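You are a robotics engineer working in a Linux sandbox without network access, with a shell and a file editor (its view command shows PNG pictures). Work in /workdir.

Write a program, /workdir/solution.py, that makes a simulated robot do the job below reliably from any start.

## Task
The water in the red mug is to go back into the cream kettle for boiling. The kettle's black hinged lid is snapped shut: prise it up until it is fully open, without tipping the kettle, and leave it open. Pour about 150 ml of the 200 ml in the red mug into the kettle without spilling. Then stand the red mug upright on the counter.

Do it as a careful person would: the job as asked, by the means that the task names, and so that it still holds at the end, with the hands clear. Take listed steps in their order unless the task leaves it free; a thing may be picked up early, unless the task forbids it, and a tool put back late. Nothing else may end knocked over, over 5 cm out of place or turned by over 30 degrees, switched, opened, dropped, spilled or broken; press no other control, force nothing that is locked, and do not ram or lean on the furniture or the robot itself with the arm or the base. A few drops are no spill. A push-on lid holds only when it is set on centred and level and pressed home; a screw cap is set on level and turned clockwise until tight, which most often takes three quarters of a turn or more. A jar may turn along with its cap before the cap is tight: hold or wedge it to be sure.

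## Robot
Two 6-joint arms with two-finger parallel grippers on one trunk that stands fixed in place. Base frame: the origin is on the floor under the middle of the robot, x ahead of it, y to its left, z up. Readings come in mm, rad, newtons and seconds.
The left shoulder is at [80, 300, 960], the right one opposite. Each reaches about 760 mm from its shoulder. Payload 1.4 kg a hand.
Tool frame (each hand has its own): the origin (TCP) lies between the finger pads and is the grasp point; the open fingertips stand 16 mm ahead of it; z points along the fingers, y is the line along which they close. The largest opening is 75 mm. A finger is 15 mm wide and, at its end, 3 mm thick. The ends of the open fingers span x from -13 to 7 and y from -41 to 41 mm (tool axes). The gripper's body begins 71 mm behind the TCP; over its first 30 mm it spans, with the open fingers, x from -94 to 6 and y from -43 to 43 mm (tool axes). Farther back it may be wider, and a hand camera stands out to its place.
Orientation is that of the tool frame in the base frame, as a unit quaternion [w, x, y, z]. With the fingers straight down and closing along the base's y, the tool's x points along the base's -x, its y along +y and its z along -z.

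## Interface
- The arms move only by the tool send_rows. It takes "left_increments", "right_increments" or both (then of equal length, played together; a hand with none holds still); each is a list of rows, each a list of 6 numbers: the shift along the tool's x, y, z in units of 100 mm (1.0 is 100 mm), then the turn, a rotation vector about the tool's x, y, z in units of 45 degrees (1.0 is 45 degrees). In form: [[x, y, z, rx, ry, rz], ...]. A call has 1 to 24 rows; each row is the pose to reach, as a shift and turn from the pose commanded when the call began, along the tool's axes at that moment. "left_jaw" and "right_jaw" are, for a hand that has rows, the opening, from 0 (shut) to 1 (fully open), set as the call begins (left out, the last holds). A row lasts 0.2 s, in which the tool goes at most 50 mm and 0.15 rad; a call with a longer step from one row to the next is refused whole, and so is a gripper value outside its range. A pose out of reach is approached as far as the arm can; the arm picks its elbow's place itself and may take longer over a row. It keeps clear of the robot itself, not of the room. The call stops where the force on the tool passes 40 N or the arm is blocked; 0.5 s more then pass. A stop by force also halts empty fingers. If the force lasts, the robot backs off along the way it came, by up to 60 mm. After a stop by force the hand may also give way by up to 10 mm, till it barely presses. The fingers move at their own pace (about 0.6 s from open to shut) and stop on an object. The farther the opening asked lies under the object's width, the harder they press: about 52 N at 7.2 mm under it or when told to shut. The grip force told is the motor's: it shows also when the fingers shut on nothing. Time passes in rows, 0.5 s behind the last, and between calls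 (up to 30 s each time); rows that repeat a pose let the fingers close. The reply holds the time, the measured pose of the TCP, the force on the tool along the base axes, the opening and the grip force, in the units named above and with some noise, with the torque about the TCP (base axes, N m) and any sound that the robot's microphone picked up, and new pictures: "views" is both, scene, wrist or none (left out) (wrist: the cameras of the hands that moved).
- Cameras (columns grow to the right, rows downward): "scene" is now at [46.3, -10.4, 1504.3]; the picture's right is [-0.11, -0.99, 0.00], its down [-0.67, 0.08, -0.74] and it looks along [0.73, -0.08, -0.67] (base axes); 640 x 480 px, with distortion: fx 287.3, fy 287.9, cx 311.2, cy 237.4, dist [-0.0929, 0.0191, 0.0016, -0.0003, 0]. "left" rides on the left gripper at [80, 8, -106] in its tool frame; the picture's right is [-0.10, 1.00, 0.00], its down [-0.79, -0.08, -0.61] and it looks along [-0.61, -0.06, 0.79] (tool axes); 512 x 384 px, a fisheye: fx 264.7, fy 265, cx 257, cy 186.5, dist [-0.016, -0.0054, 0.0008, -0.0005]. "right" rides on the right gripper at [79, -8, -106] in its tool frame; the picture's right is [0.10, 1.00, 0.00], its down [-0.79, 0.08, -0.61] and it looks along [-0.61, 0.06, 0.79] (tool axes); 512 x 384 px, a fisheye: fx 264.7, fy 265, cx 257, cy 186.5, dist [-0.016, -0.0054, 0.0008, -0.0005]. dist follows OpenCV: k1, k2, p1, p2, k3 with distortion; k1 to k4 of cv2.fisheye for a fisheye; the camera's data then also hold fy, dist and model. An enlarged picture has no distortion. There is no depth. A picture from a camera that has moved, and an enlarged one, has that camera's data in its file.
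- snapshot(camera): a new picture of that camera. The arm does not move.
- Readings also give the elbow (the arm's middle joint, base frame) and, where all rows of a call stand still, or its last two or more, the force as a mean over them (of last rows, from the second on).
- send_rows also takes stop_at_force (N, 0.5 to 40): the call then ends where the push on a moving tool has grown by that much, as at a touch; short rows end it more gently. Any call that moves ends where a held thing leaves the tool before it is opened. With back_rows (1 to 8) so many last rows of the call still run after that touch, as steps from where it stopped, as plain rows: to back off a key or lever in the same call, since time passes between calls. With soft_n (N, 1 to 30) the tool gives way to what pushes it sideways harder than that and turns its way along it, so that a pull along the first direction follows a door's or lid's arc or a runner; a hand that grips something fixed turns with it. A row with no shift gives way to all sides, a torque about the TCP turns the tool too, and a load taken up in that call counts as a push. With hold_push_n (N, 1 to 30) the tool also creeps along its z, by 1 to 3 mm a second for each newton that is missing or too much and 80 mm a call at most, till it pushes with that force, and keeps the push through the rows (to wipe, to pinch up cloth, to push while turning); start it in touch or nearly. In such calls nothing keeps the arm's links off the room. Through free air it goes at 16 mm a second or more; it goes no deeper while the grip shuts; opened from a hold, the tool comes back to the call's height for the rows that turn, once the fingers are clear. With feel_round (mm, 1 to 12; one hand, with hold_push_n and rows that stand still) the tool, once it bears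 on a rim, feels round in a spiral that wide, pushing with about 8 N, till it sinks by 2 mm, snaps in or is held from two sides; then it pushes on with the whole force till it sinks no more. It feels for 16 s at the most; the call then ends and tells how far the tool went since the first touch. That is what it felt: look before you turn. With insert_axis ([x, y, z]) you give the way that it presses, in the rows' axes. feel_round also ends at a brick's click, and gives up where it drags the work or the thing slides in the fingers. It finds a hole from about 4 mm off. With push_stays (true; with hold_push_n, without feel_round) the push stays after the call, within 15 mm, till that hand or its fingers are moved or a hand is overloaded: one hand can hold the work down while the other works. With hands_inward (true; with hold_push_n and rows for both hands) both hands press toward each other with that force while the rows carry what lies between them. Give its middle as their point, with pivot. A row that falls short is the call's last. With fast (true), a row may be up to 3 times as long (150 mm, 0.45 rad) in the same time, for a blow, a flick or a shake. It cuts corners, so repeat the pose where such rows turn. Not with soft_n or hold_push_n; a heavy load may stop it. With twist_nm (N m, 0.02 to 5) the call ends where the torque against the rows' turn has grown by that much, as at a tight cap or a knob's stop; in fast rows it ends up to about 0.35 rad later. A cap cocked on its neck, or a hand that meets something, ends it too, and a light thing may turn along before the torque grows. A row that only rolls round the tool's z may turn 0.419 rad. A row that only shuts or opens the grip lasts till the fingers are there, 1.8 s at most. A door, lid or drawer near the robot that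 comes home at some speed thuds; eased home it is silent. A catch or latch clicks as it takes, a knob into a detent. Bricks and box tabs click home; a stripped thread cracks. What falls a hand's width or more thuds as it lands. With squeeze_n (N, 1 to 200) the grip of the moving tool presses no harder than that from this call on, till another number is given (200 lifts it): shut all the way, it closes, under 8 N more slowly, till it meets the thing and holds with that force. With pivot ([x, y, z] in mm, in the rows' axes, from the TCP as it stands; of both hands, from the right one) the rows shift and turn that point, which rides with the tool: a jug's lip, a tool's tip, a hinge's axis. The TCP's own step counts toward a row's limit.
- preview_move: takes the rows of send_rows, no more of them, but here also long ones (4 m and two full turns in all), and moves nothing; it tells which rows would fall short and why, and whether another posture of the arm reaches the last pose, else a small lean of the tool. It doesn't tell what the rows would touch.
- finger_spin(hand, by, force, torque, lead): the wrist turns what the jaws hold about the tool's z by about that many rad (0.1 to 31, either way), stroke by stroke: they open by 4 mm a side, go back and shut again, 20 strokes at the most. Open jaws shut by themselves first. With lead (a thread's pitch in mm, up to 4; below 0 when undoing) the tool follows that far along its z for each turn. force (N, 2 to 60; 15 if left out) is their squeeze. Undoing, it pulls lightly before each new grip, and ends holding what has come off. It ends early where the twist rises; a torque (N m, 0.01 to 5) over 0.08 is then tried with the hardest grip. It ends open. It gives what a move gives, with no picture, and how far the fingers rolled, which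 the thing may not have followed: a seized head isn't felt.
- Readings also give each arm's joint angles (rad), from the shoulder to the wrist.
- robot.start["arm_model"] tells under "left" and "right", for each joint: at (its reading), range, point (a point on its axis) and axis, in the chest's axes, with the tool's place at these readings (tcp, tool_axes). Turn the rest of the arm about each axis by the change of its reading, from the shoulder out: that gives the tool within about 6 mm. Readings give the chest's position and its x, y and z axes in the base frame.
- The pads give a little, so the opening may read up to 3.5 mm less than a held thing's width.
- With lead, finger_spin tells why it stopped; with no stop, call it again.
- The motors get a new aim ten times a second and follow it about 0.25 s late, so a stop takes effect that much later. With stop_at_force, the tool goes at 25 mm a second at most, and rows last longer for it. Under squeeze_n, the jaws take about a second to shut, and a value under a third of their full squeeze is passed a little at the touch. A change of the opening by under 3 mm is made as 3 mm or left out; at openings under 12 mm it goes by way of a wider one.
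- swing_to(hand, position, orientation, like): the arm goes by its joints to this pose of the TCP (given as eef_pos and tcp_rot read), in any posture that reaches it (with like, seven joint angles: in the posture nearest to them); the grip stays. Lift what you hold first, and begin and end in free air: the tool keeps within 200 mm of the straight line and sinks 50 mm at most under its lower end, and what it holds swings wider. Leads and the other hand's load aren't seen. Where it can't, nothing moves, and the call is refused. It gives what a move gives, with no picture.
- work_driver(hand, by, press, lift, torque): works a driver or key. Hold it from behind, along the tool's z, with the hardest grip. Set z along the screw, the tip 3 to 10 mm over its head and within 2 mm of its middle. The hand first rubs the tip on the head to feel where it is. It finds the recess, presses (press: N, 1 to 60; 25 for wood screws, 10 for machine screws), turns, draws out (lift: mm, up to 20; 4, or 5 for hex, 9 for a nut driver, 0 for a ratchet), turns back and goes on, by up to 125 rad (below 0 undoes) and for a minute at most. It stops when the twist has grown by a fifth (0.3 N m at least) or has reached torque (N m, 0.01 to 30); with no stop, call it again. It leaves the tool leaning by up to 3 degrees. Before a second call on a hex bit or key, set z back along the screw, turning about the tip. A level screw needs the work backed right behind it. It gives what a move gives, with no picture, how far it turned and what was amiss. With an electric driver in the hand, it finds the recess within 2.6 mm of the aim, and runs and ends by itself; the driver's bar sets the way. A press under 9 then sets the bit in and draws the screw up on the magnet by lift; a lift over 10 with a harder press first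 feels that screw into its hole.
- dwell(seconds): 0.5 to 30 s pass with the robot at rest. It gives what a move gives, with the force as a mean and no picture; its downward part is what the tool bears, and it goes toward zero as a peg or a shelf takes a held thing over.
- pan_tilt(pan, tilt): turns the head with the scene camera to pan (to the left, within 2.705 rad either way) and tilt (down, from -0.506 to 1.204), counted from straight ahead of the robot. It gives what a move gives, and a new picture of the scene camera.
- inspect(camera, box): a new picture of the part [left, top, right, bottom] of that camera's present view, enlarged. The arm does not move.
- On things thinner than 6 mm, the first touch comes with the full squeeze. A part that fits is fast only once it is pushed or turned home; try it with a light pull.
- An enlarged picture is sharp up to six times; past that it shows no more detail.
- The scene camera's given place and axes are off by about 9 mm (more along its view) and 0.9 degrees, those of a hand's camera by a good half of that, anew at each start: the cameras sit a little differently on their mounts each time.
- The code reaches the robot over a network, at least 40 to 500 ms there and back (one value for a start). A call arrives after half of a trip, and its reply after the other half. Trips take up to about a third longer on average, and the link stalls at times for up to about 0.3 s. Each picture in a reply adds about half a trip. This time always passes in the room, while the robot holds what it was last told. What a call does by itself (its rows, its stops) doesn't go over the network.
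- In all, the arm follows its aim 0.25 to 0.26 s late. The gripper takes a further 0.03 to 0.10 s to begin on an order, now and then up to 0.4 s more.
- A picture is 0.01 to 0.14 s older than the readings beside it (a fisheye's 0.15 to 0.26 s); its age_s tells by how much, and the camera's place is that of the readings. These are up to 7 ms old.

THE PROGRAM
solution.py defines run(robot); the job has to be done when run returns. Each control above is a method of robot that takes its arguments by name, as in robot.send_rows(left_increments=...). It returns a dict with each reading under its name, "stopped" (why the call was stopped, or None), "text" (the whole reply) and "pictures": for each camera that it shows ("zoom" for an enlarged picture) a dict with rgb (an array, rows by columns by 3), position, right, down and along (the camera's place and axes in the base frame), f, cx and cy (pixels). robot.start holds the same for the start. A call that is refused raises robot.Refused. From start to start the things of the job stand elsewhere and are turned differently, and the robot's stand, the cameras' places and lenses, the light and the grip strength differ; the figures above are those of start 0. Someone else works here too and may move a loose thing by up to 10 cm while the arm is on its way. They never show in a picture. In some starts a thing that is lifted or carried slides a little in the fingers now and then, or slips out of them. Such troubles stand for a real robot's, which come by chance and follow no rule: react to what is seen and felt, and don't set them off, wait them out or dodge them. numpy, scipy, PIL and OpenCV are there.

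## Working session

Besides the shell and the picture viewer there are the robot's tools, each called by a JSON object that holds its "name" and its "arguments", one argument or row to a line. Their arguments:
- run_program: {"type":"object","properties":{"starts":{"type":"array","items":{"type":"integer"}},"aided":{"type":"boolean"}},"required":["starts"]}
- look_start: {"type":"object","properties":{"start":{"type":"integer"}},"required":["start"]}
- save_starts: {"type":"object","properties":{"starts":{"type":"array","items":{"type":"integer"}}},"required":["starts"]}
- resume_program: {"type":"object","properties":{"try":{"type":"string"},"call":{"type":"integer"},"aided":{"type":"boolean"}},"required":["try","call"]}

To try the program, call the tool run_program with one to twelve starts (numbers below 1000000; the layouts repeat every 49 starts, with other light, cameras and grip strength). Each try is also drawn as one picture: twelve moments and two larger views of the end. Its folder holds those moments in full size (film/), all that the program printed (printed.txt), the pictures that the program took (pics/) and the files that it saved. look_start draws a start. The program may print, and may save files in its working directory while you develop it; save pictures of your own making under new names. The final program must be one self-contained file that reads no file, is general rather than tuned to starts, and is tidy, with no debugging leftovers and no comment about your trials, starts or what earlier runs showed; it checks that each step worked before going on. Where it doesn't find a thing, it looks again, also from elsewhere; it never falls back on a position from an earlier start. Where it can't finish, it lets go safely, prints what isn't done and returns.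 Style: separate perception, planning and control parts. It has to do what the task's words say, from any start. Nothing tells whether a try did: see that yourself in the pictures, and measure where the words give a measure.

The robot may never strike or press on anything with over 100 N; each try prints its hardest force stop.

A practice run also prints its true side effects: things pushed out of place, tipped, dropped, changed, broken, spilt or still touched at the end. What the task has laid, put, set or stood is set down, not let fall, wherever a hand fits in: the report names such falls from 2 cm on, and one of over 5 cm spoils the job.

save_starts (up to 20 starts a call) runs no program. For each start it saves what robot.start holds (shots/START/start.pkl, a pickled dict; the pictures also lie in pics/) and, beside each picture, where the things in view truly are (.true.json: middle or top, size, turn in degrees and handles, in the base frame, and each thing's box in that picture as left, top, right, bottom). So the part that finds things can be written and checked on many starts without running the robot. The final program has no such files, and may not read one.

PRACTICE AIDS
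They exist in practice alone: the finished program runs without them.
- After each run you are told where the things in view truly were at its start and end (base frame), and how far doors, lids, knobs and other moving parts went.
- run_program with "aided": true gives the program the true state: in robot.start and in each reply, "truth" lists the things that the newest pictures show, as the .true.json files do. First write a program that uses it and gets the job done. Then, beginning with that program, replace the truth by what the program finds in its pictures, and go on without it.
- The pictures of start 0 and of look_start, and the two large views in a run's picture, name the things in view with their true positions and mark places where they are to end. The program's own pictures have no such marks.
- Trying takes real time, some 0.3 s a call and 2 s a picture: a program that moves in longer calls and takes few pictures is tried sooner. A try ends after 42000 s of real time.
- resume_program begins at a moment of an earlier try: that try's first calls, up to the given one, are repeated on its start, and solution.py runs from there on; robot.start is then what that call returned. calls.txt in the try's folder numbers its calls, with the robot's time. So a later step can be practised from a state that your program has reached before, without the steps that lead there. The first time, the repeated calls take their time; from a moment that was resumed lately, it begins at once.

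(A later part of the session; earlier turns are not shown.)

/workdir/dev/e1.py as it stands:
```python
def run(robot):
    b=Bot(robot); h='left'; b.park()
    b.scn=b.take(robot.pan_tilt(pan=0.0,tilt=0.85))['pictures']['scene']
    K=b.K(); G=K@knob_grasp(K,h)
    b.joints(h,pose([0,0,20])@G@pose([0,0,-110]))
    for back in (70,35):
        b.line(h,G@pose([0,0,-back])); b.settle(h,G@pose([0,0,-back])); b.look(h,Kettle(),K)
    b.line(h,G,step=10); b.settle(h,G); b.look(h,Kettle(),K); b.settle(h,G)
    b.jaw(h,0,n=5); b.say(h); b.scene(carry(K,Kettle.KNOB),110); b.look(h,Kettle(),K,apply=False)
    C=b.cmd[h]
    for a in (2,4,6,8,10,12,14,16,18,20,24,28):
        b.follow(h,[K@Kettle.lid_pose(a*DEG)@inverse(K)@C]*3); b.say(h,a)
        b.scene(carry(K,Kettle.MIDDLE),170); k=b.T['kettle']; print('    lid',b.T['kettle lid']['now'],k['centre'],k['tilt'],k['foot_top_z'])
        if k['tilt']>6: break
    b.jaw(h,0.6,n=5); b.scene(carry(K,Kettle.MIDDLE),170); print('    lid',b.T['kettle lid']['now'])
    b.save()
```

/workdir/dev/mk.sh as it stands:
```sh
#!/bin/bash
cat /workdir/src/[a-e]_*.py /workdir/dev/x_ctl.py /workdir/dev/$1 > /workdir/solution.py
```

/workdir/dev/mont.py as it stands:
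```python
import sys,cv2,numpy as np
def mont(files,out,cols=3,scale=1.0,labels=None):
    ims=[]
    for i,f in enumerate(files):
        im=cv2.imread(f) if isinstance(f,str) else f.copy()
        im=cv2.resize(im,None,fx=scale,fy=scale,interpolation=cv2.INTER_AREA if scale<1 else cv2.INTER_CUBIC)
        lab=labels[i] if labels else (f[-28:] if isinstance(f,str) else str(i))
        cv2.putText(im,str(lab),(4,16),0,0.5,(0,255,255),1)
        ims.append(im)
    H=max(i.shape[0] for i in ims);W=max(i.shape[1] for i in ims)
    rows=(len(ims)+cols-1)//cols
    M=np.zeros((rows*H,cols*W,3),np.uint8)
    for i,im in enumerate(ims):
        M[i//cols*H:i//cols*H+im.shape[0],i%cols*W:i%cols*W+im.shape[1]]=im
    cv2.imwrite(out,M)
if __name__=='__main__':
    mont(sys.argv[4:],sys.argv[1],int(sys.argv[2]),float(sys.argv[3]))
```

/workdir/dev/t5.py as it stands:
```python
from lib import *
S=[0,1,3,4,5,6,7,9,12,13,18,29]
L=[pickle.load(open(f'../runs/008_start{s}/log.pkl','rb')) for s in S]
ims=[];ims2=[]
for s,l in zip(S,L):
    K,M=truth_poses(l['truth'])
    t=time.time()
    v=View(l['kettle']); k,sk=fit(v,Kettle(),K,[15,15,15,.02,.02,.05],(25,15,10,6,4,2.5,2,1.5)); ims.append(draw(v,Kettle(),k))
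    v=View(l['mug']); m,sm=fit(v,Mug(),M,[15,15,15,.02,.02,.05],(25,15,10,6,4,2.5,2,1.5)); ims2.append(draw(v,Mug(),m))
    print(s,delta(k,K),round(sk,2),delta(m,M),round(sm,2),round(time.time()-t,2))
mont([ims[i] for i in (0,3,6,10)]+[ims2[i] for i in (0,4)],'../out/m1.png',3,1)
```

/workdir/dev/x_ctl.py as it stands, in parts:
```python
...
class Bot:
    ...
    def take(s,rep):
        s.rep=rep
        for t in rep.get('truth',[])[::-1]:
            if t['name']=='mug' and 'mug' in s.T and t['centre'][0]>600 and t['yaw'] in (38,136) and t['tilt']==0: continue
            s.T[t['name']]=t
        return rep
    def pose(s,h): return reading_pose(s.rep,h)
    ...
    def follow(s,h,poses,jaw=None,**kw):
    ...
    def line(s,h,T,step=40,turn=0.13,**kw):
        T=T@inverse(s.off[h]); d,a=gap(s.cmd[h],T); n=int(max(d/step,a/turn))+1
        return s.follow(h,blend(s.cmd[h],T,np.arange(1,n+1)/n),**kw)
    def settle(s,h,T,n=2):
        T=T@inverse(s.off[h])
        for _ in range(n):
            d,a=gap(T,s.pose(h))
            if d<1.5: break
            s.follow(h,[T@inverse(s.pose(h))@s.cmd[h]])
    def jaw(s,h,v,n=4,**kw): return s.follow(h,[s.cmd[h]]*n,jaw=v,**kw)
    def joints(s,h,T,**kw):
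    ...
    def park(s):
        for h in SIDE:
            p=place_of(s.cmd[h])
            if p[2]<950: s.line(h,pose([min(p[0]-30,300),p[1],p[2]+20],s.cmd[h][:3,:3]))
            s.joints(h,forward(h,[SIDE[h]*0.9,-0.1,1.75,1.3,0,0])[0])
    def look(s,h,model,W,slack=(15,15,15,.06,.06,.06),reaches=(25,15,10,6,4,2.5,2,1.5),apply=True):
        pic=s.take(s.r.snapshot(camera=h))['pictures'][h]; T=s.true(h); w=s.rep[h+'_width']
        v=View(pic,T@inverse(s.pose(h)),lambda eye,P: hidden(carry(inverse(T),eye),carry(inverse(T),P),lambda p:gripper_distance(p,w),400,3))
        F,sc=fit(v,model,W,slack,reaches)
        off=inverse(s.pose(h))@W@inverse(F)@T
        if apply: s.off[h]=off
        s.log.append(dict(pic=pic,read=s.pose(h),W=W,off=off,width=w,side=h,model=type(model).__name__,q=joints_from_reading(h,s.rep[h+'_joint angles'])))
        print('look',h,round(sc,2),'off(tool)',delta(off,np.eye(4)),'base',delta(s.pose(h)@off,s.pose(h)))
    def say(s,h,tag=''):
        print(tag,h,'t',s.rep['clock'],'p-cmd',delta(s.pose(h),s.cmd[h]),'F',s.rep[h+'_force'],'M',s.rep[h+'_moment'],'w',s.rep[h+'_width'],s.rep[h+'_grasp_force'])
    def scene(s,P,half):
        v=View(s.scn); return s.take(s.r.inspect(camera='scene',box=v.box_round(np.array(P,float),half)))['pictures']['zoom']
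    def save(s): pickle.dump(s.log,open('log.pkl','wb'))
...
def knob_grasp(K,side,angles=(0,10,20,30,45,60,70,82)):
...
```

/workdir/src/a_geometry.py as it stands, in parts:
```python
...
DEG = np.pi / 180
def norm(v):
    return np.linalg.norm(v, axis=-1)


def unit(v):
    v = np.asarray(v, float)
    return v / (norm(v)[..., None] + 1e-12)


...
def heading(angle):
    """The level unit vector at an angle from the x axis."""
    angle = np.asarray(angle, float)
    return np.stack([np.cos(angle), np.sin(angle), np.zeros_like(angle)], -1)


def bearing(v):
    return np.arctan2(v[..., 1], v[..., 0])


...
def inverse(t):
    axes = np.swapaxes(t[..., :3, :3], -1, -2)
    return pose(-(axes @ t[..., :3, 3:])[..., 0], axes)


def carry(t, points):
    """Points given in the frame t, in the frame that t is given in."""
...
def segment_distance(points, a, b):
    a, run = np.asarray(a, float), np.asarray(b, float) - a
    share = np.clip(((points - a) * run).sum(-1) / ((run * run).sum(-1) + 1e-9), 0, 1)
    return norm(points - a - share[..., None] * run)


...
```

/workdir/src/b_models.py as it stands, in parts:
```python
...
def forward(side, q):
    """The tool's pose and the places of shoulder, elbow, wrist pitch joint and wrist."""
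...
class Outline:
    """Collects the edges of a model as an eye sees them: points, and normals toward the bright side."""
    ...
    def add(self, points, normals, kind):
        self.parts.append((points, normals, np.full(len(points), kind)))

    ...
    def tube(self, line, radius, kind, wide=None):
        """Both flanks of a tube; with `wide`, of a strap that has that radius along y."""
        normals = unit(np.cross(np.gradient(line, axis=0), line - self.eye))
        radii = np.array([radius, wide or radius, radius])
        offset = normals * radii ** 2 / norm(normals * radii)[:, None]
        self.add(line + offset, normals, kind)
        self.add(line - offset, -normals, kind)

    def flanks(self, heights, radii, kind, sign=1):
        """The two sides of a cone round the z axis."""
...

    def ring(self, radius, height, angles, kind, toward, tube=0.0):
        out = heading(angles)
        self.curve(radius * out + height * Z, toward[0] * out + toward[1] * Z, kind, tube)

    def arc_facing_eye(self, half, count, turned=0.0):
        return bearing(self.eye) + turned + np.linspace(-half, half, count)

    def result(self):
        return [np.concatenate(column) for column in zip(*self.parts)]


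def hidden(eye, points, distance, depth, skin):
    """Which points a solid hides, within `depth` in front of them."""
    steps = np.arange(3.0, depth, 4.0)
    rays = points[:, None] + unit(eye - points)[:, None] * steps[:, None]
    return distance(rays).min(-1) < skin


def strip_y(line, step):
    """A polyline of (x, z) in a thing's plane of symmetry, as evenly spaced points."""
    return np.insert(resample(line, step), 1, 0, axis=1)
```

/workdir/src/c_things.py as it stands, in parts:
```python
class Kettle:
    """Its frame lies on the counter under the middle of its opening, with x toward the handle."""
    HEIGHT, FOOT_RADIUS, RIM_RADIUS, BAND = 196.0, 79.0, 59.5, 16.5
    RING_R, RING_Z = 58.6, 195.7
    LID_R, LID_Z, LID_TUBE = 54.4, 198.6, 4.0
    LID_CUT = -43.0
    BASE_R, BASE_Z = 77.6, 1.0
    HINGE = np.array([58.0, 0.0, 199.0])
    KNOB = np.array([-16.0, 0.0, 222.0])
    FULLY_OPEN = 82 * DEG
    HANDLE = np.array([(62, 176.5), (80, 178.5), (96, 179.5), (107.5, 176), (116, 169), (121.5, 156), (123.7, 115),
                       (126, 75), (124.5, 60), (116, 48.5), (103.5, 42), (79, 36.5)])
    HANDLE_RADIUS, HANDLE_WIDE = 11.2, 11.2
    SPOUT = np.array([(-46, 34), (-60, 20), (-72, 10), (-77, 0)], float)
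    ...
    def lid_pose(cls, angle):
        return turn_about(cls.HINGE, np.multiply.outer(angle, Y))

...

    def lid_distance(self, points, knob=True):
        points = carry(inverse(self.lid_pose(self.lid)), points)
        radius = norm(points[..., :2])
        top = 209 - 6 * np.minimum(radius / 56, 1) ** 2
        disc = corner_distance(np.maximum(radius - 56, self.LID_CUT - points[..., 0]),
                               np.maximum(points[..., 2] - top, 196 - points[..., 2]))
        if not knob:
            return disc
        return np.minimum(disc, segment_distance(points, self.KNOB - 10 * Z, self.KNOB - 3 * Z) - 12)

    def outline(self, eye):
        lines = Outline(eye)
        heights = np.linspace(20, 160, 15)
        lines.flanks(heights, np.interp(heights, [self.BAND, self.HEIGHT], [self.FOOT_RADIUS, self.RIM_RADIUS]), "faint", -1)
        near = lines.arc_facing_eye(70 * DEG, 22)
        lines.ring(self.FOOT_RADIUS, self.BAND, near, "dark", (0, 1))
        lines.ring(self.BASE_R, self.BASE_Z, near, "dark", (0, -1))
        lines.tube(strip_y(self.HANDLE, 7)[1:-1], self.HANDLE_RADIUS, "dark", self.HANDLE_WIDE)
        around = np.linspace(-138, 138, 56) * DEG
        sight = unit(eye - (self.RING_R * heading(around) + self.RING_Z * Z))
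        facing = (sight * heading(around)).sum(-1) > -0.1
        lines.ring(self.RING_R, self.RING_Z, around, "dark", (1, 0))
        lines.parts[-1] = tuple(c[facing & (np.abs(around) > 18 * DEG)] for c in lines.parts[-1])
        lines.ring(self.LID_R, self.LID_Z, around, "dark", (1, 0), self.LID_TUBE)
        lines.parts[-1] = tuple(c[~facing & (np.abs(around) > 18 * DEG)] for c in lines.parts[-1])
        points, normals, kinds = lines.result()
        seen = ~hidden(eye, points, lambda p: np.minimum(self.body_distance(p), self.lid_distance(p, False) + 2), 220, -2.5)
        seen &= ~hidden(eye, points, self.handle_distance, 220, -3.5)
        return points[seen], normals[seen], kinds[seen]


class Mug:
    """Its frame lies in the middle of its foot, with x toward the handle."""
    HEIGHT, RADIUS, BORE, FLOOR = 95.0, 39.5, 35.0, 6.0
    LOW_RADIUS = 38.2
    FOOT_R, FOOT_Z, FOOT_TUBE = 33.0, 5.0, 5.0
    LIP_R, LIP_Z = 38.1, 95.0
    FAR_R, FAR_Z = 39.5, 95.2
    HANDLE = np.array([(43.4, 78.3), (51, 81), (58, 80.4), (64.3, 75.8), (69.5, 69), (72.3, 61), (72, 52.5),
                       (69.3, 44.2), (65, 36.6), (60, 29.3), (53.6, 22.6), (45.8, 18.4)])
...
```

View /workdir/out/m1.png

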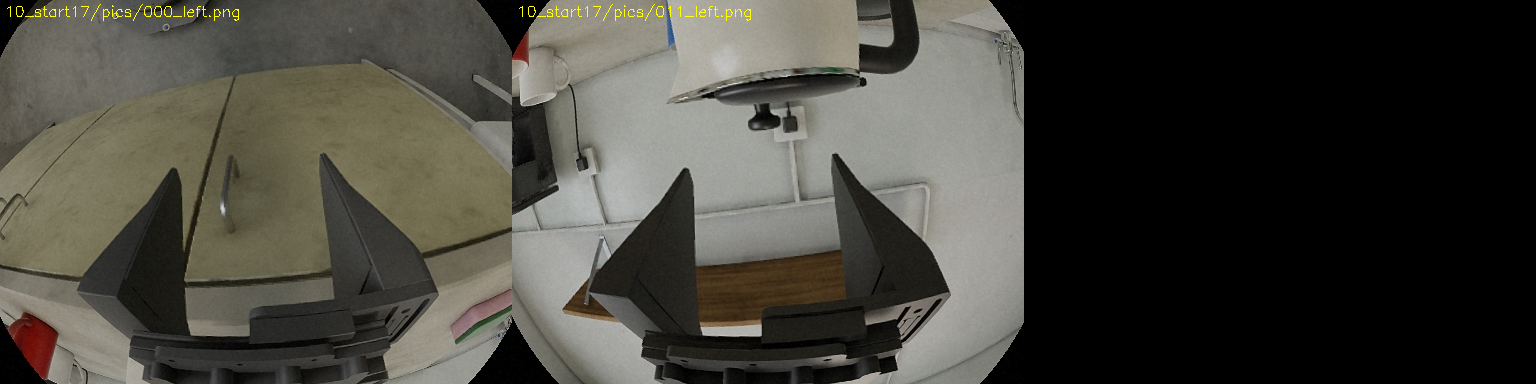

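```bash
cd /workdir/src; python3 - <<'E'
s=open('b_models.py').read()
s=s.replace('''    def ring(self, radius''','''    def spheroid(self, middle, radius, half_height, count, kind):
        radii = np.array([radius, radius, half_height])
        eye = (self.eye - middle) / radii
        axis, share = unit(eye), 1 / norm(eye)
        first = unit(np.cross(axis, Z + 1e-3 * X))
        around = heading(np.linspace(0, 2 * np.pi, count, endpoint=False))
        on_ball = share * axis + np.sqrt(1 - share ** 2) * (around[:, :1] * first + around[:, 1:2] * np.cross(axis, first))
        self.add(middle + on_ball * radii, unit(on_ball / radii), kind)

    def keep(self, test):
        """Keeps of the part added last the points that pass a test."""
        chosen = test(self.parts[-1][0])
        self.parts[-1] = tuple(column[chosen] for column in self.parts[-1])

    def ring(self, radius''')
open('b_models.py','w').write(s)
s=open('c_things.py').read()
a=s.index("    def outline(self, eye):"); b=s.index("class Mug")
s=s[:a]+'''    def lid_outline(self, eye):
        """The dome and the knob against what lies behind them, in the frame of the shut lid."""
        lines = Outline(eye)
        dome = self.LID_Z * Z
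        lines.spheroid(dome, self.LID_R, self.LID_RISE, 72, "dark")
        lines.keep(lambda p: (p[:, 2] > self.LID_Z + 0.2) & (p[:, 0] > self.LID_CUT + 3))
        first = len(lines.result()[0])
        head = np.array([self.KNOB[0], 0, self.HEAD_Z])
        lines.spheroid(head, self.HEAD_R, self.HEAD_HALF, 28, "dark")
        lines.keep(lambda p: norm(p[:, :2] - head[:2]) + 3 * (p[:, 2] - head[2] + self.HEAD_HALF) > 12)
        lines.tube(np.linspace(head - 13 * Z, head - 8 * Z, 3), self.NECK_R, "dark")
        points, normals, kinds = lines.result()
        behind = points - 130 * unit(eye - points)
        seen = np.r_[~hidden(eye, behind[:first], self.knob_distance, 260, 1.0),
                     ~hidden(eye, behind[first:], lambda p: Kettle().lid_distance(p, False), 260, 1.5)]
        return points[seen], normals[seen], kinds[seen]

    def outline(self, eye):
        lines = Outline(eye)
        heights = np.linspace(25, 175, 16)
        lines.flanks(heights, np.interp(heights, [self.BAND, self.HEIGHT], [self.FOOT_RADIUS, self.RIM_RADIUS]), "faint", -1)
        lines.parts = [part for part in lines.parts if abs(bearing(part[0][0])) < 135 * DEG]
        near = lines.arc_facing_eye(65 * DEG, 22)
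        lines.ring(self.FOOT_RADIUS, self.BAND, near, "dark", (0, 1))
        lines.ring(self.BASE_R, self.BASE_Z, near, "dark", (0, -1))
        lines.tube(strip_y(self.HANDLE, 7)[1:-1], self.HANDLE_RADIUS, "dark", self.HANDLE_WIDE)
        if self.lid == 0:
            lines.ring(self.RING_R, self.RING_Z, lines.arc_facing_eye(np.arccos(self.RING_R / max(norm(eye[:2]), 70)), 28), "dark", (0, -1))
            lines.keep(lambda p: (p[:, 0] > self.LID_CUT + 3) & (p[:, 0] < 55))
            lines.parts.append(self.lid_outline(eye))
        points, normals, kinds = lines.result()
        seen = ~hidden(eye, points, self.body_distance, 220, -2.5)
        seen &= ~hidden(eye, points, self.handle_distance, 220, -3.5)
        return points[seen], normals[seen], kinds[seen]


'''+s[b:]
s=s.replace("    LID_R, LID_Z, LID_TUBE = 54.4, 198.6, 4.0\n","    LID_R, LID_Z, LID_RISE = 58.5, 198.6, 10.0\n    HEAD_R, HEAD_Z, HEAD_HALF, NECK_R = 12.5, 223.0, 6.0, 5.0\n")
s=s.replace('''    def lid_distance(self''','''    def knob_distance(self, points):
        return segment_distance(points, self.KNOB - 10 * Z, self.KNOB - 3 * Z) - 12

    def lid_distance(self''').replace("return np.minimum(disc, segment_distance(points, self.KNOB - 10 * Z, self.KNOB - 3 * Z) - 12)","return np.minimum(disc, self.knob_distance(points))")
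open('c_things.py','w').write(s)
s=open('../dev/x_ctl.py').read()
s=s.replace("        s.rep=rep\n","        if 'left_eef_pos' in rep: s.rep=rep\n")
open('../dev/x_ctl.py','w').write(s)
E
cd ../dev; python3 t5.py | head -4; ./mk.sh e1.py
```

```text
0 [10.21  1.24 17.73  0.05 -0.63  0.58] 0.75 [15.16  3.46 14.72 -0.14 -0.31  1.08] 0.9 0.13
1 [ 7.8  -9.37  4.4   0.07 -0.43  0.53] 0.82 [ 7.23 -8.25  1.81 -0.15 -0.31  0.21] 0.94 0.12
3 [ 6.91  4.77 16.43  0.58 -1.23  0.4 ] 0.76 [ 9.91  7.18 10.36  0.47 -1.1  -0.19] 0.91 0.12
4 [ 0.55 -4.48 -5.58 -0.79  0.25 -0.05] 0.72 [ 3.45 -6.29 -3.22 -1.03  0.58  0.25] 0.89 0.12
```

{"name": "run_program", "arguments": {
  "starts": [17],
  "aided": true
}}

```text
start 17: the program ran to its end; ended at 39 s after 48 calls; force stops 0; side effects: none; picture: runs/011_start17/film.png
truly, at the start (base frame, mm): kettle lid middle [544.0, 193.0, 1099.0], turned to -0.0 degrees (shut 0.0, open 82.0); mug middle [514.0, -95.0, 947.0], turned 161.0 degrees; kettle middle [548.0, 221.0, 998.0], turned 83.0 degrees; tea counter top [610.0, 50.0, 900.0], turned -90.0 degrees; sponge middle [550.0, 580.0, 916.0]; mug middle [725.0, -220.0, 947.0], turned 38.0 degrees
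truly, at the end (base frame, mm): kettle lid middle [543.0, 193.0, 1102.0], turned to 2.8 degrees (shut 0.0, open 82.0); mug middle [514.0, -95.0, 947.0], turned 161.0 degrees; kettle middle [547.0, 220.0, 998.0], turned 82.0 degrees; tea counter top [610.0, 50.0, 900.0], turned -90.0 degrees; mug middle [725.0, 100.0, 947.0], turned 136.0 degrees
truly, parts that move: kettle lid turns from 0 (shut) to 82 (open) degrees: -0 at the start, -0 to 25.5 on the way, 2.8 at the end
0.0 20.0 41.35424871285972
q [-30.4 -11.7  94.3  30.9  31.1 -12.7] 122.31278907138915
look left 0.76 off(tool) [-0.2  5.6 -2.1  0.6 -0.6  3.1] base [-2.2  5.5  0.9  2.7 -0.4 -1.6]
look left 0.82 off(tool) [-0.5  4.6  0.5  0.3 -0.4  3.1] base [ 0.2  4.7  0.1  2.8 -0.2 -1.3]
look left 0.78 off(tool) [-1.5  3.8  3.2 -0.8 -0.8  2.6] base [ 3.2  4.1  0.1  2.8 -0.6 -0.1]
 left t 21.2 p-cmd [ 1.7 -0.2 -2.4  0.5  0.2  0.4] F [1.8, 0.1, 0.0] M [0.13, -0.07, 0.09] w 22.5 55.2
look left 0.71 off(tool) [-1.2  5.6  4.  -1.2 -0.9  2.4] base [ 3.8  5.8 -0.6  2.7 -0.7  0.3]
2 left t 22.8 p-cmd [ 1.1  0.4 -5.2  2.   0.3  0.1] F [-0.5, -2.3, -1.8] M [0.37, -0.11, 0.17] w 22.5 54.7
    lid 0.1 [548.0, 221.0, 998.0] 0 [900.0, 1096.0]
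4 left t 24.1 p-cmd [ 0.5 -0.3 -7.3  2.6  0.6 -0.5] F [-1.1, -1.4, -1.7] M [0.39, -0.15, 0.09] w 22.5 54.6
    lid 0.1 [548.0, 221.0, 998.0] 0 [900.0, 1096.0]
6 left t 25.4 p-cmd [ 0.1 -0.2 -8.8  3.5  0.8 -0.8] F [0.1, -1.5, -2.0] M [0.57, -0.15, 0.09] w 22.5 55.6
    lid 0.2 [547.0, 221.0, 998.0] 0 [900.0, 1097.0]
8 left t 26.7 p-cmd [ 0.4 -1.  -6.3  1.4  0.8 -0.5] F [-1.1, -0.4, -1.7] M [0.13, -0.08, -0.08] w 22.5 55.0
    lid 4.7 [547.0, 220.0, 998.0] 0 [900.0, 1096.0]
10 left t 28.0 p-cmd [ 0.7 -1.5 -5.9  1.3  0.5 -0.6] F [-0.9, -0.5, -1.4] M [0.11, -0.06, -0.06] w 22.5 54.8
    lid 6.8 [547.0, 220.0, 998.0] 0 [900.0, 1096.0]
12 left t 29.3 p-cmd [ 0.5 -1.7 -5.1  0.6  0.5 -0.5] F [-1.7, 0.9, -4.5] M [0.0, -0.21, -0.1] w 22.5 55.1
    lid 9.5 [547.0, 220.0, 998.0] 0 [900.0, 1096.0]
14 left t 30.6 p-cmd [ 0.5 -1.8 -5.3  0.9  0.4 -0.5] F [-1.9, 0.8, -3.9] M [0.03, -0.16, -0.05] w 22.5 55.2
    lid 11.2 [547.0, 220.0, 998.0] 0 [900.0, 1096.0]
16 left t 31.9 p-cmd [ 0.5 -2.  -4.9  0.7  0.5 -0.4] F [-0.7, 0.1, -2.3] M [0.09, -0.17, -0.07] w 22.5 54.8
    lid 13.4 [547.0, 220.0, 998.0] 0 [900.0, 1096.0]
18 left t 33.3 p-cmd [ 0.5 -2.4 -4.8  0.8  0.5 -0.4] F [-2.4, -0.2, -3.5] M [0.0, -0.18, -0.03] w 22.5 54.9
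    lid 15.3 [547.0, 220.0, 998.0] 0 [900.0, 1096.0]
20 left t 34.6 p-cmd [ 0.8 -2.3 -4.5  0.7  0.5 -0.4] F [-2.1, -0.6, -2.2] M [0.04, -0.17, -0.06] w 22.5 54.7
    lid 17.5 [547.0, 220.0, 998.0] 0 [900.0, 1096.0]
24 left t 35.9 p-cmd [ 0.8 -2.6 -3.9  0.5  0.3 -0.6] F [-0.3, -1.4, -1.1] M [0.05, -0.19, -0.02] w 22.5 54.9
    lid 21.6 [547.0, 220.0, 998.0] 0 [900.0, 1096.0]
28 left t 37.2 p-cmd [ 0.7 -3.3 -3.7  0.7  0.  -0.5] F [0.8, -1.1, -0.2] M [0.04, -0.07, -0.05] w 22.5 55.6
    lid 25.5 [547.0, 220.0, 998.0] 0 [900.0, 1096.0]
    lid 2.8
```

```bash
cd /workdir; R=$(ls -d runs/* | tail -1); head -22 $R/printed.txt; python3 dev/mont.py out/m1.png 3 1 $(ls $R/pics/*left.png | tail -4) $(ls $R/pics/*zoom*.png | sed -n '1p;$p')
```

```text
q [ 51.6  -5.7 100.3  74.5  -0.    0. ] 140.16049872529965
q [-51.6  -5.7 100.3  74.5   0.   -0. ] 140.16049872529965
grasp 280.0 20.0 41.35424871285972
q [-30.4 -11.7  94.3  30.9  31.1 -12.7] 122.31278907138915
look left 0.76 off(tool) [-0.2  5.6 -2.1  0.6 -0.6  3.1] base [-2.2  5.5  0.9  2.7 -0.4 -1.6]
look left 0.82 off(tool) [-0.5  4.6  0.5  0.3 -0.4  3.1] base [ 0.2  4.7  0.1  2.8 -0.2 -1.3]
look left 0.78 off(tool) [-1.5  3.8  3.2 -0.8 -0.8  2.6] base [ 3.2  4.1  0.1  2.8 -0.6 -0.1]
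 left t 21.2 p-cmd [ 1.7 -0.2 -2.4  0.5  0.2  0.4] F [1.8, 0.1, 0.0] M [0.13, -0.07, 0.09] w 22.5 55.2
look left 0.71 off(tool) [-1.2  5.6  4.  -1.2 -0.9  2.4] base [ 3.8  5.8 -0.6  2.7 -0.7  0.3]
2 left t 22.8 p-cmd [ 1.1  0.4 -5.2  2.   0.3  0.1] F [-0.5, -2.3, -1.8] M [0.37, -0.11, 0.17] w 22.5 54.7
    lid 0.1 [548.0, 221.0, 998.0] 0 [900.0, 1096.0]
4 left t 24.1 p-cmd [ 0.5 -0.3 -7.3  2.6  0.6 -0.5] F [-1.1, -1.4, -1.7] M [0.39, -0.15, 0.09] w 22.5 54.6
    lid 0.1 [548.0, 221.0, 998.0] 0 [900.0, 1096.0]
6 left t 25.4 p-cmd [ 0.1 -0.2 -8.8  3.5  0.8 -0.8] F [0.1, -1.5, -2.0] M [0.57, -0.15, 0.09] w 22.5 55.6
    lid 0.2 [547.0, 221.0, 998.0] 0 [900.0, 1097.0]
8 left t 26.7 p-cmd [ 0.4 -1.  -6.3  1.4  0.8 -0.5] F [-1.1, -0.4, -1.7] M [0.13, -0.08, -0.08] w 22.5 55.0
    lid 4.7 [547.0, 220.0, 998.0] 0 [900.0, 1096.0]
10 left t 28.0 p-cmd [ 0.7 -1.5 -5.9  1.3  0.5 -0.6] F [-0.9, -0.5, -1.4] M [0.11, -0.06, -0.06] w 22.5 54.8
    lid 6.8 [547.0, 220.0, 998.0] 0 [900.0, 1096.0]
12 left t 29.3 p-cmd [ 0.5 -1.7 -5.1  0.6  0.5 -0.5] F [-1.7, 0.9, -4.5] M [0.0, -0.21, -0.1] w 22.5 55.1
    lid 9.5 [547.0, 220.0, 998.0] 0 [900.0, 1096.0]
14 left t 30.6 p-cmd [ 0.5 -1.8 -5.3  0.9  0.4 -0.5] F [-1.9, 0.8, -3.9] M [0.03, -0.16, -0.05] w 22.5 55.2
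```

View /workdir/out/m1.png

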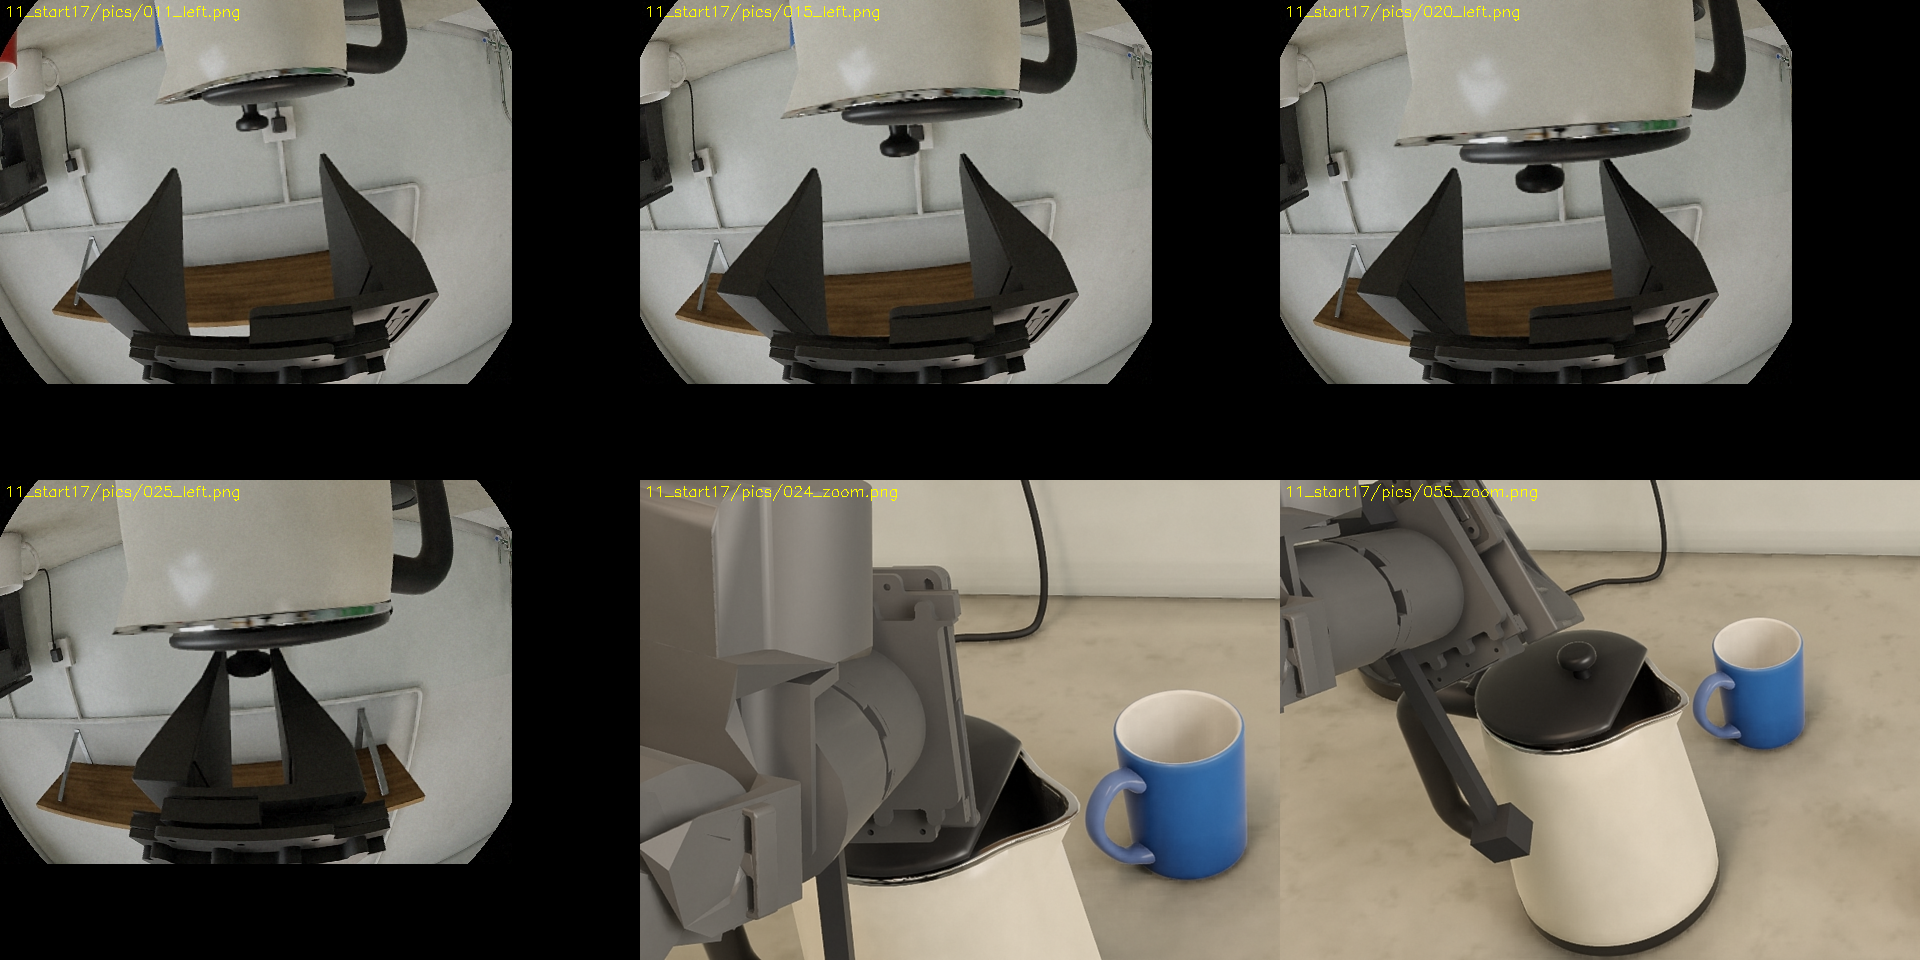

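```bash
cd /workdir/dev; cat >> x_ctl.py <<'E'
import builtins
_LOG=open('trace.txt','w') if __name__!='lib' else None
def print(*a,**k): builtins.print(*a,**k,file=_LOG,flush=True)
E
cat > e1.py <<'E'
def run(robot):
    b=Bot(robot); h='left'; b.park()
    b.scn=b.take(robot.pan_tilt(pan=0.0,tilt=0.85))['pictures']['scene']
    K=b.K(); G=K@knob_grasp(K,h)
    b.joints(h,pose([0,0,20])@G@pose([0,0,-110]))
    for back in (70,35):
        b.line(h,G@pose([0,0,-back])); b.settle(h,G@pose([0,0,-back])); b.look(h,Kettle(),K)
    b.line(h,G,step=10); b.settle(h,G)
    b.jaw(h,0,n=5); b.say(h); b.scene(carry(K,Kettle.MIDDLE),170)
    C=b.cmd[h]; a=0
    def st(): k=b.T['kettle']; print('    lid',b.T['kettle lid']['now'],k['centre'],k['tilt'],k['foot_top_z'],k['yaw'])
    while a<30:
        a+=2
        b.follow(h,[K@Kettle.lid_pose(a*DEG)@inverse(K)@C]); b.say(h,a); st()
        if b.T['kettle']['tilt']>6 or b.T['kettle lid']['now']>4: break
    if b.T['kettle lid']['now']>4:
        b.follow(h,[K@Kettle.lid_pose(x*DEG)@inverse(K)@C for x in np.arange(a+4,74,4)]); b.say(h); st()
        for a in (76,80,84,88):
            b.follow(h,[K@Kettle.lid_pose(a*DEG)@inverse(K)@C]); b.say(h,a); st()
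    b.jaw(h,0.6,n=5); st(); b.line(h,b.cmd[h]@b.off[h]@pose([-8,0,-70]),step=15); b.take(robot.dwell(seconds=2)); st()
    b.joints(h,forward(h,[0.5,-0.3,1.6,0.8,0,0])[0])
    b.log.append(dict(open=b.scene(carry(K,Kettle.MIDDLE),200),T=b.T)); st()
    b.save()
E
./mk.sh e1.py
```

```text
(no output)
```

{"name": "run_program", "arguments": {
  "starts": [3,6,12,29,41,45],
  "aided": true
}}

```text
start 3: the program ran to its end; ended at 38 s after 30 calls; force stops 0; side effects: none; picture: runs/012_start3/film.png
truly, at the start (base frame, mm): kettle lid middle [464.0, 148.0, 1099.0], turned to -0.0 degrees (shut 0.0, open 82.0); mug middle [426.0, -161.0, 947.0], turned 92.0 degrees; kettle middle [465.0, 176.0, 998.0], turned 88.0 degrees; tea counter top [510.0, 50.0, 900.0], turned -90.0 degrees; kettle switch middle [562.0, 197.0, 922.0], turned to -0.0 degrees (shut 0.0, open 14.0); sponge middle [450.0, 580.0, 916.0]; mug middle [630.0, 100.0, 947.0], turned 136.0 degrees
truly, at the end (base frame, mm): kettle lid middle [466.0, 153.0, 1099.0], turned to -0.0 degrees (shut 0.0, open 82.0); mug middle [426.0, -161.0, 947.0], turned 92.0 degrees; kettle middle [465.0, 181.0, 998.0], turned 92.0 degrees; tea counter top [510.0, 50.0, 900.0], turned -90.0 degrees; sponge middle [450.0, 580.0, 916.0]
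truly, parts that move: kettle lid turns from 0 (shut) to 82 (open) degrees: -0 at the start, -0 to 0.2 on the way, -0 at the end; kettle switch turns from 0 (shut) to 14 (open) degrees: -0 at the start, -0 to -0 on the way, -0 at the end

start 6: the program ran to its end; ended at 42 s after 37 calls; force stops 0; side effects: none; picture: runs/012_start6/film.png
truly, at the start (base frame, mm): kettle lid middle [498.0, 212.0, 1099.0], turned to -0.0 degrees (shut 0.0, open 82.0); mug middle [507.0, -141.0, 947.0], turned -66.0 degrees; kettle middle [499.0, 184.0, 998.0], turned -87.0 degrees; tea counter top [560.0, 50.0, 900.0], turned -90.0 degrees; kettle switch middle [404.0, 154.0, 922.0], turned to -0.0 degrees (shut 0.0, open 14.0); sponge middle [500.0, 580.0, 916.0]; mug middle [687.0, -220.0, 947.0], turned 38.0 degrees; parts carton middle [548.0, -294.0, 533.0], turned -93.0 degrees; mug middle [687.0, 100.0, 947.0], turned 136.0 degrees; left tea cupboard door middle [395.0, 445.0, 477.0], turned to 0.0 degrees (shut 0.0, open 100.0)
truly, at the end (base frame, mm): kettle lid middle [498.0, 212.0, 1099.0], turned to -0.0 degrees (shut 0.0, open 82.0); mug middle [507.0, -141.0, 947.0], turned -66.0 degrees; kettle middle [499.0, 184.0, 998.0], turned -87.0 degrees; tea counter top [560.0, 50.0, 900.0], turned -90.0 degrees; sponge middle [500.0, 580.0, 916.0]; kettle switch middle [404.0, 154.0, 922.0], turned to 0.0 degrees (shut 0.0, open 14.0)
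truly, parts that move: kettle lid turns from 0 (shut) to 82 (open) degrees: -0 at the start, -0 to -0 on the way, -0 at the end; kettle switch turns from 0 (shut) to 14 (open) degrees: -0 at the start, -0 to -0 on the way, 0 at the end; left tea cupboard door turns from 0 (shut) to 100 (open) degrees: 0 at the start, 0 to 0 on the way, 0 at the end

start 12: the program ran to its end; ended at 52 s after 31 calls; force stops 0; side effects: none; picture: runs/012_start12/film.png
truly, at the start (base frame, mm): kettle lid middle [493.0, 74.0, 1099.0], turned to -0.0 degrees (shut 0.0, open 82.0); mug middle [409.0, -200.0, 947.0], turned 93.0 degrees; kettle middle [509.0, 97.0, 998.0], turned 55.0 degrees; tea counter top [560.0, -150.0, 900.0], turned -90.0 degrees; sponge middle [500.0, 380.0, 916.0]; kettle switch middle [602.0, 60.0, 922.0], turned to -0.0 degrees (shut 0.0, open 14.0); left tea cupboard door middle [395.0, 245.0, 477.0], turned to 0.0 degrees (shut 0.0, open 100.0); middle tea cupboard door middle [395.0, -230.0, 477.0], turned to 0.0 degrees (shut 0.0, open 100.0)
truly, at the end (base frame, mm): kettle lid middle [468.0, 62.0, 1102.0], turned to 2.9 degrees (shut 0.0, open 82.0); mug middle [409.0, -200.0, 947.0], turned 93.0 degrees; kettle middle [489.0, 80.0, 998.0], turned 42.0 degrees; tea counter top [560.0, -150.0, 900.0], turned -90.0 degrees; sponge middle [500.0, 380.0, 916.0]
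truly, parts that move: kettle lid turns from 0 (shut) to 82 (open) degrees: -0 at the start, -0 to 82 on the way, 2.9 at the end; kettle switch turns from 0 (shut) to 14 (open) degrees: -0 at the start, -0 to -0 on the way, 0 at the end; left tea cupboard door turns from 0 (shut) to 100 (open) degrees: 0 at the start, 0 to 0 on the way, 0 at the end; middle tea cupboard door turns from 0 (shut) to 100 (open) degrees: 0 at the start, 0 to 0 on the way, 0 at the end

start 29: the program ran to its end; ended at 53 s after 36 calls; force stops 0; side effects: none; picture: runs/012_start29/film.png
truly, at the start (base frame, mm): kettle lid middle [531.0, 119.0, 1099.0], turned to -0.0 degrees (shut 0.0, open 82.0); mug middle [385.0, -111.0, 947.0], turned -87.0 degrees; kettle middle [507.0, 105.0, 998.0], turned -149.0 degrees; tea counter top [510.0, 50.0, 900.0], turned -90.0 degrees; kettle switch middle [437.0, 175.0, 922.0], turned to -0.0 degrees (shut 0.0, open 14.0); sponge middle [450.0, 580.0, 916.0]
truly, at the end (base frame, mm): kettle lid middle [532.0, 119.0, 1099.0], turned to -0.0 degrees (shut 0.0, open 82.0); mug middle [385.0, -111.0, 947.0], turned -87.0 degrees; kettle middle [508.0, 105.0, 998.0], turned -149.0 degrees; tea counter top [510.0, 50.0, 900.0], turned -90.0 degrees; sponge middle [450.0, 580.0, 916.0]; kettle switch middle [437.0, 176.0, 922.0], turned to 0.0 degrees (shut 0.0, open 14.0)
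truly, parts that move: kettle lid turns from 0 (shut) to 82 (open) degrees: -0 at the start, -0 to -0 on the way, -0 at the end; kettle switch turns from 0 (shut) to 14 (open) degrees: -0 at the start, -0 to -0 on the way, 0 at the end

start 41: the program ran to its end; ended at 41 s after 39 calls; force stops 0; side effects: none; picture: runs/012_start41/film.png
truly, at the start (base frame, mm): kettle lid middle [562.0, 184.0, 1099.0], turned to -0.0 degrees (shut 0.0, open 82.0); mug middle [643.0, -117.0, 947.0], turned 103.0 degrees; kettle middle [535.0, 176.0, 998.0], turned -162.0 degrees; tea counter top [610.0, 0.0, 900.0], turned -90.0 degrees; kettle switch middle [482.0, 261.0, 922.0], turned to -0.0 degrees (shut 0.0, open 14.0); sponge middle [550.0, 530.0, 916.0]; left tea cupboard door middle [445.0, 395.0, 477.0], turned to 0.0 degrees (shut 0.0, open 100.0)
truly, at the end (base frame, mm): kettle lid middle [557.0, 186.0, 1099.0], turned to -0.0 degrees (shut 0.0, open 82.0); mug middle [643.0, -117.0, 947.0], turned 103.0 degrees; kettle middle [531.0, 177.0, 998.0], turned -160.0 degrees; tea counter top [610.0, 0.0, 900.0], turned -90.0 degrees; sponge middle [550.0, 530.0, 916.0]; kettle switch middle [474.0, 259.0, 922.0], turned to 0.0 degrees (shut 0.0, open 14.0)
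truly, parts that move: kettle lid turns from 0 (shut) to 82 (open) degrees: -0 at the start, -0 to 0.1 on the way, -0 at the end; kettle switch turns from 0 (shut) to 14 (open) degrees: -0 at the start, -0 to -0 on the way, 0 at the end; left tea cupboard door turns from 0 (shut) to 100 (open) degrees: 0 at the start, 0 to 0 on the way, 0 at the end

start 45: the program ran to its end; ended at 45 s after 38 calls; force stops 0; side effects: none; picture: runs/012_start45/film.png
truly, at the start (base frame, mm): kettle lid middle [538.0, 119.0, 1099.0], turned to -0.0 degrees (shut 0.0, open 82.0); mug middle [594.0, -216.0, 947.0], turned -10.0 degrees; kettle middle [537.0, 91.0, 998.0], turned -89.0 degrees; tea counter top [560.0, -150.0, 900.0], turned -90.0 degrees; sponge middle [500.0, 380.0, 916.0]; kettle switch middle [441.0, 65.0, 922.0], turned to -0.0 degrees (shut 0.0, open 14.0); left tea cupboard door middle [395.0, 245.0, 477.0], turned to 0.0 degrees (shut 0.0, open 100.0); middle tea cupboard door middle [395.0, -230.0, 477.0], turned to 0.0 degrees (shut 0.0, open 100.0); mug middle [750.0, -303.0, 947.0], turned 38.0 degrees
truly, at the end (base frame, mm): kettle lid middle [536.0, 119.0, 1099.0], turned to -0.0 degrees (shut 0.0, open 82.0); mug middle [594.0, -216.0, 947.0], turned -10.0 degrees; kettle middle [537.0, 91.0, 998.0], turned -88.0 degrees; tea counter top [560.0, -150.0, 900.0], turned -90.0 degrees; sponge middle [500.0, 380.0, 916.0]
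truly, parts that move: kettle lid turns from 0 (shut) to 82 (open) degrees: -0 at the start, -0 to 0.1 on the way, -0 at the end; kettle switch turns from 0 (shut) to 14 (open) degrees: -0 at the start, -0 to -0 on the way, 0 at the end; left tea cupboard door turns from 0 (shut) to 100 (open) degrees: 0 at the start, 0 to 0 on the way, 0 at the end; middle tea cupboard door turns from 0 (shut) to 100 (open) degrees: 0 at the start, 0 to 0 on the way, 0 at the end
```

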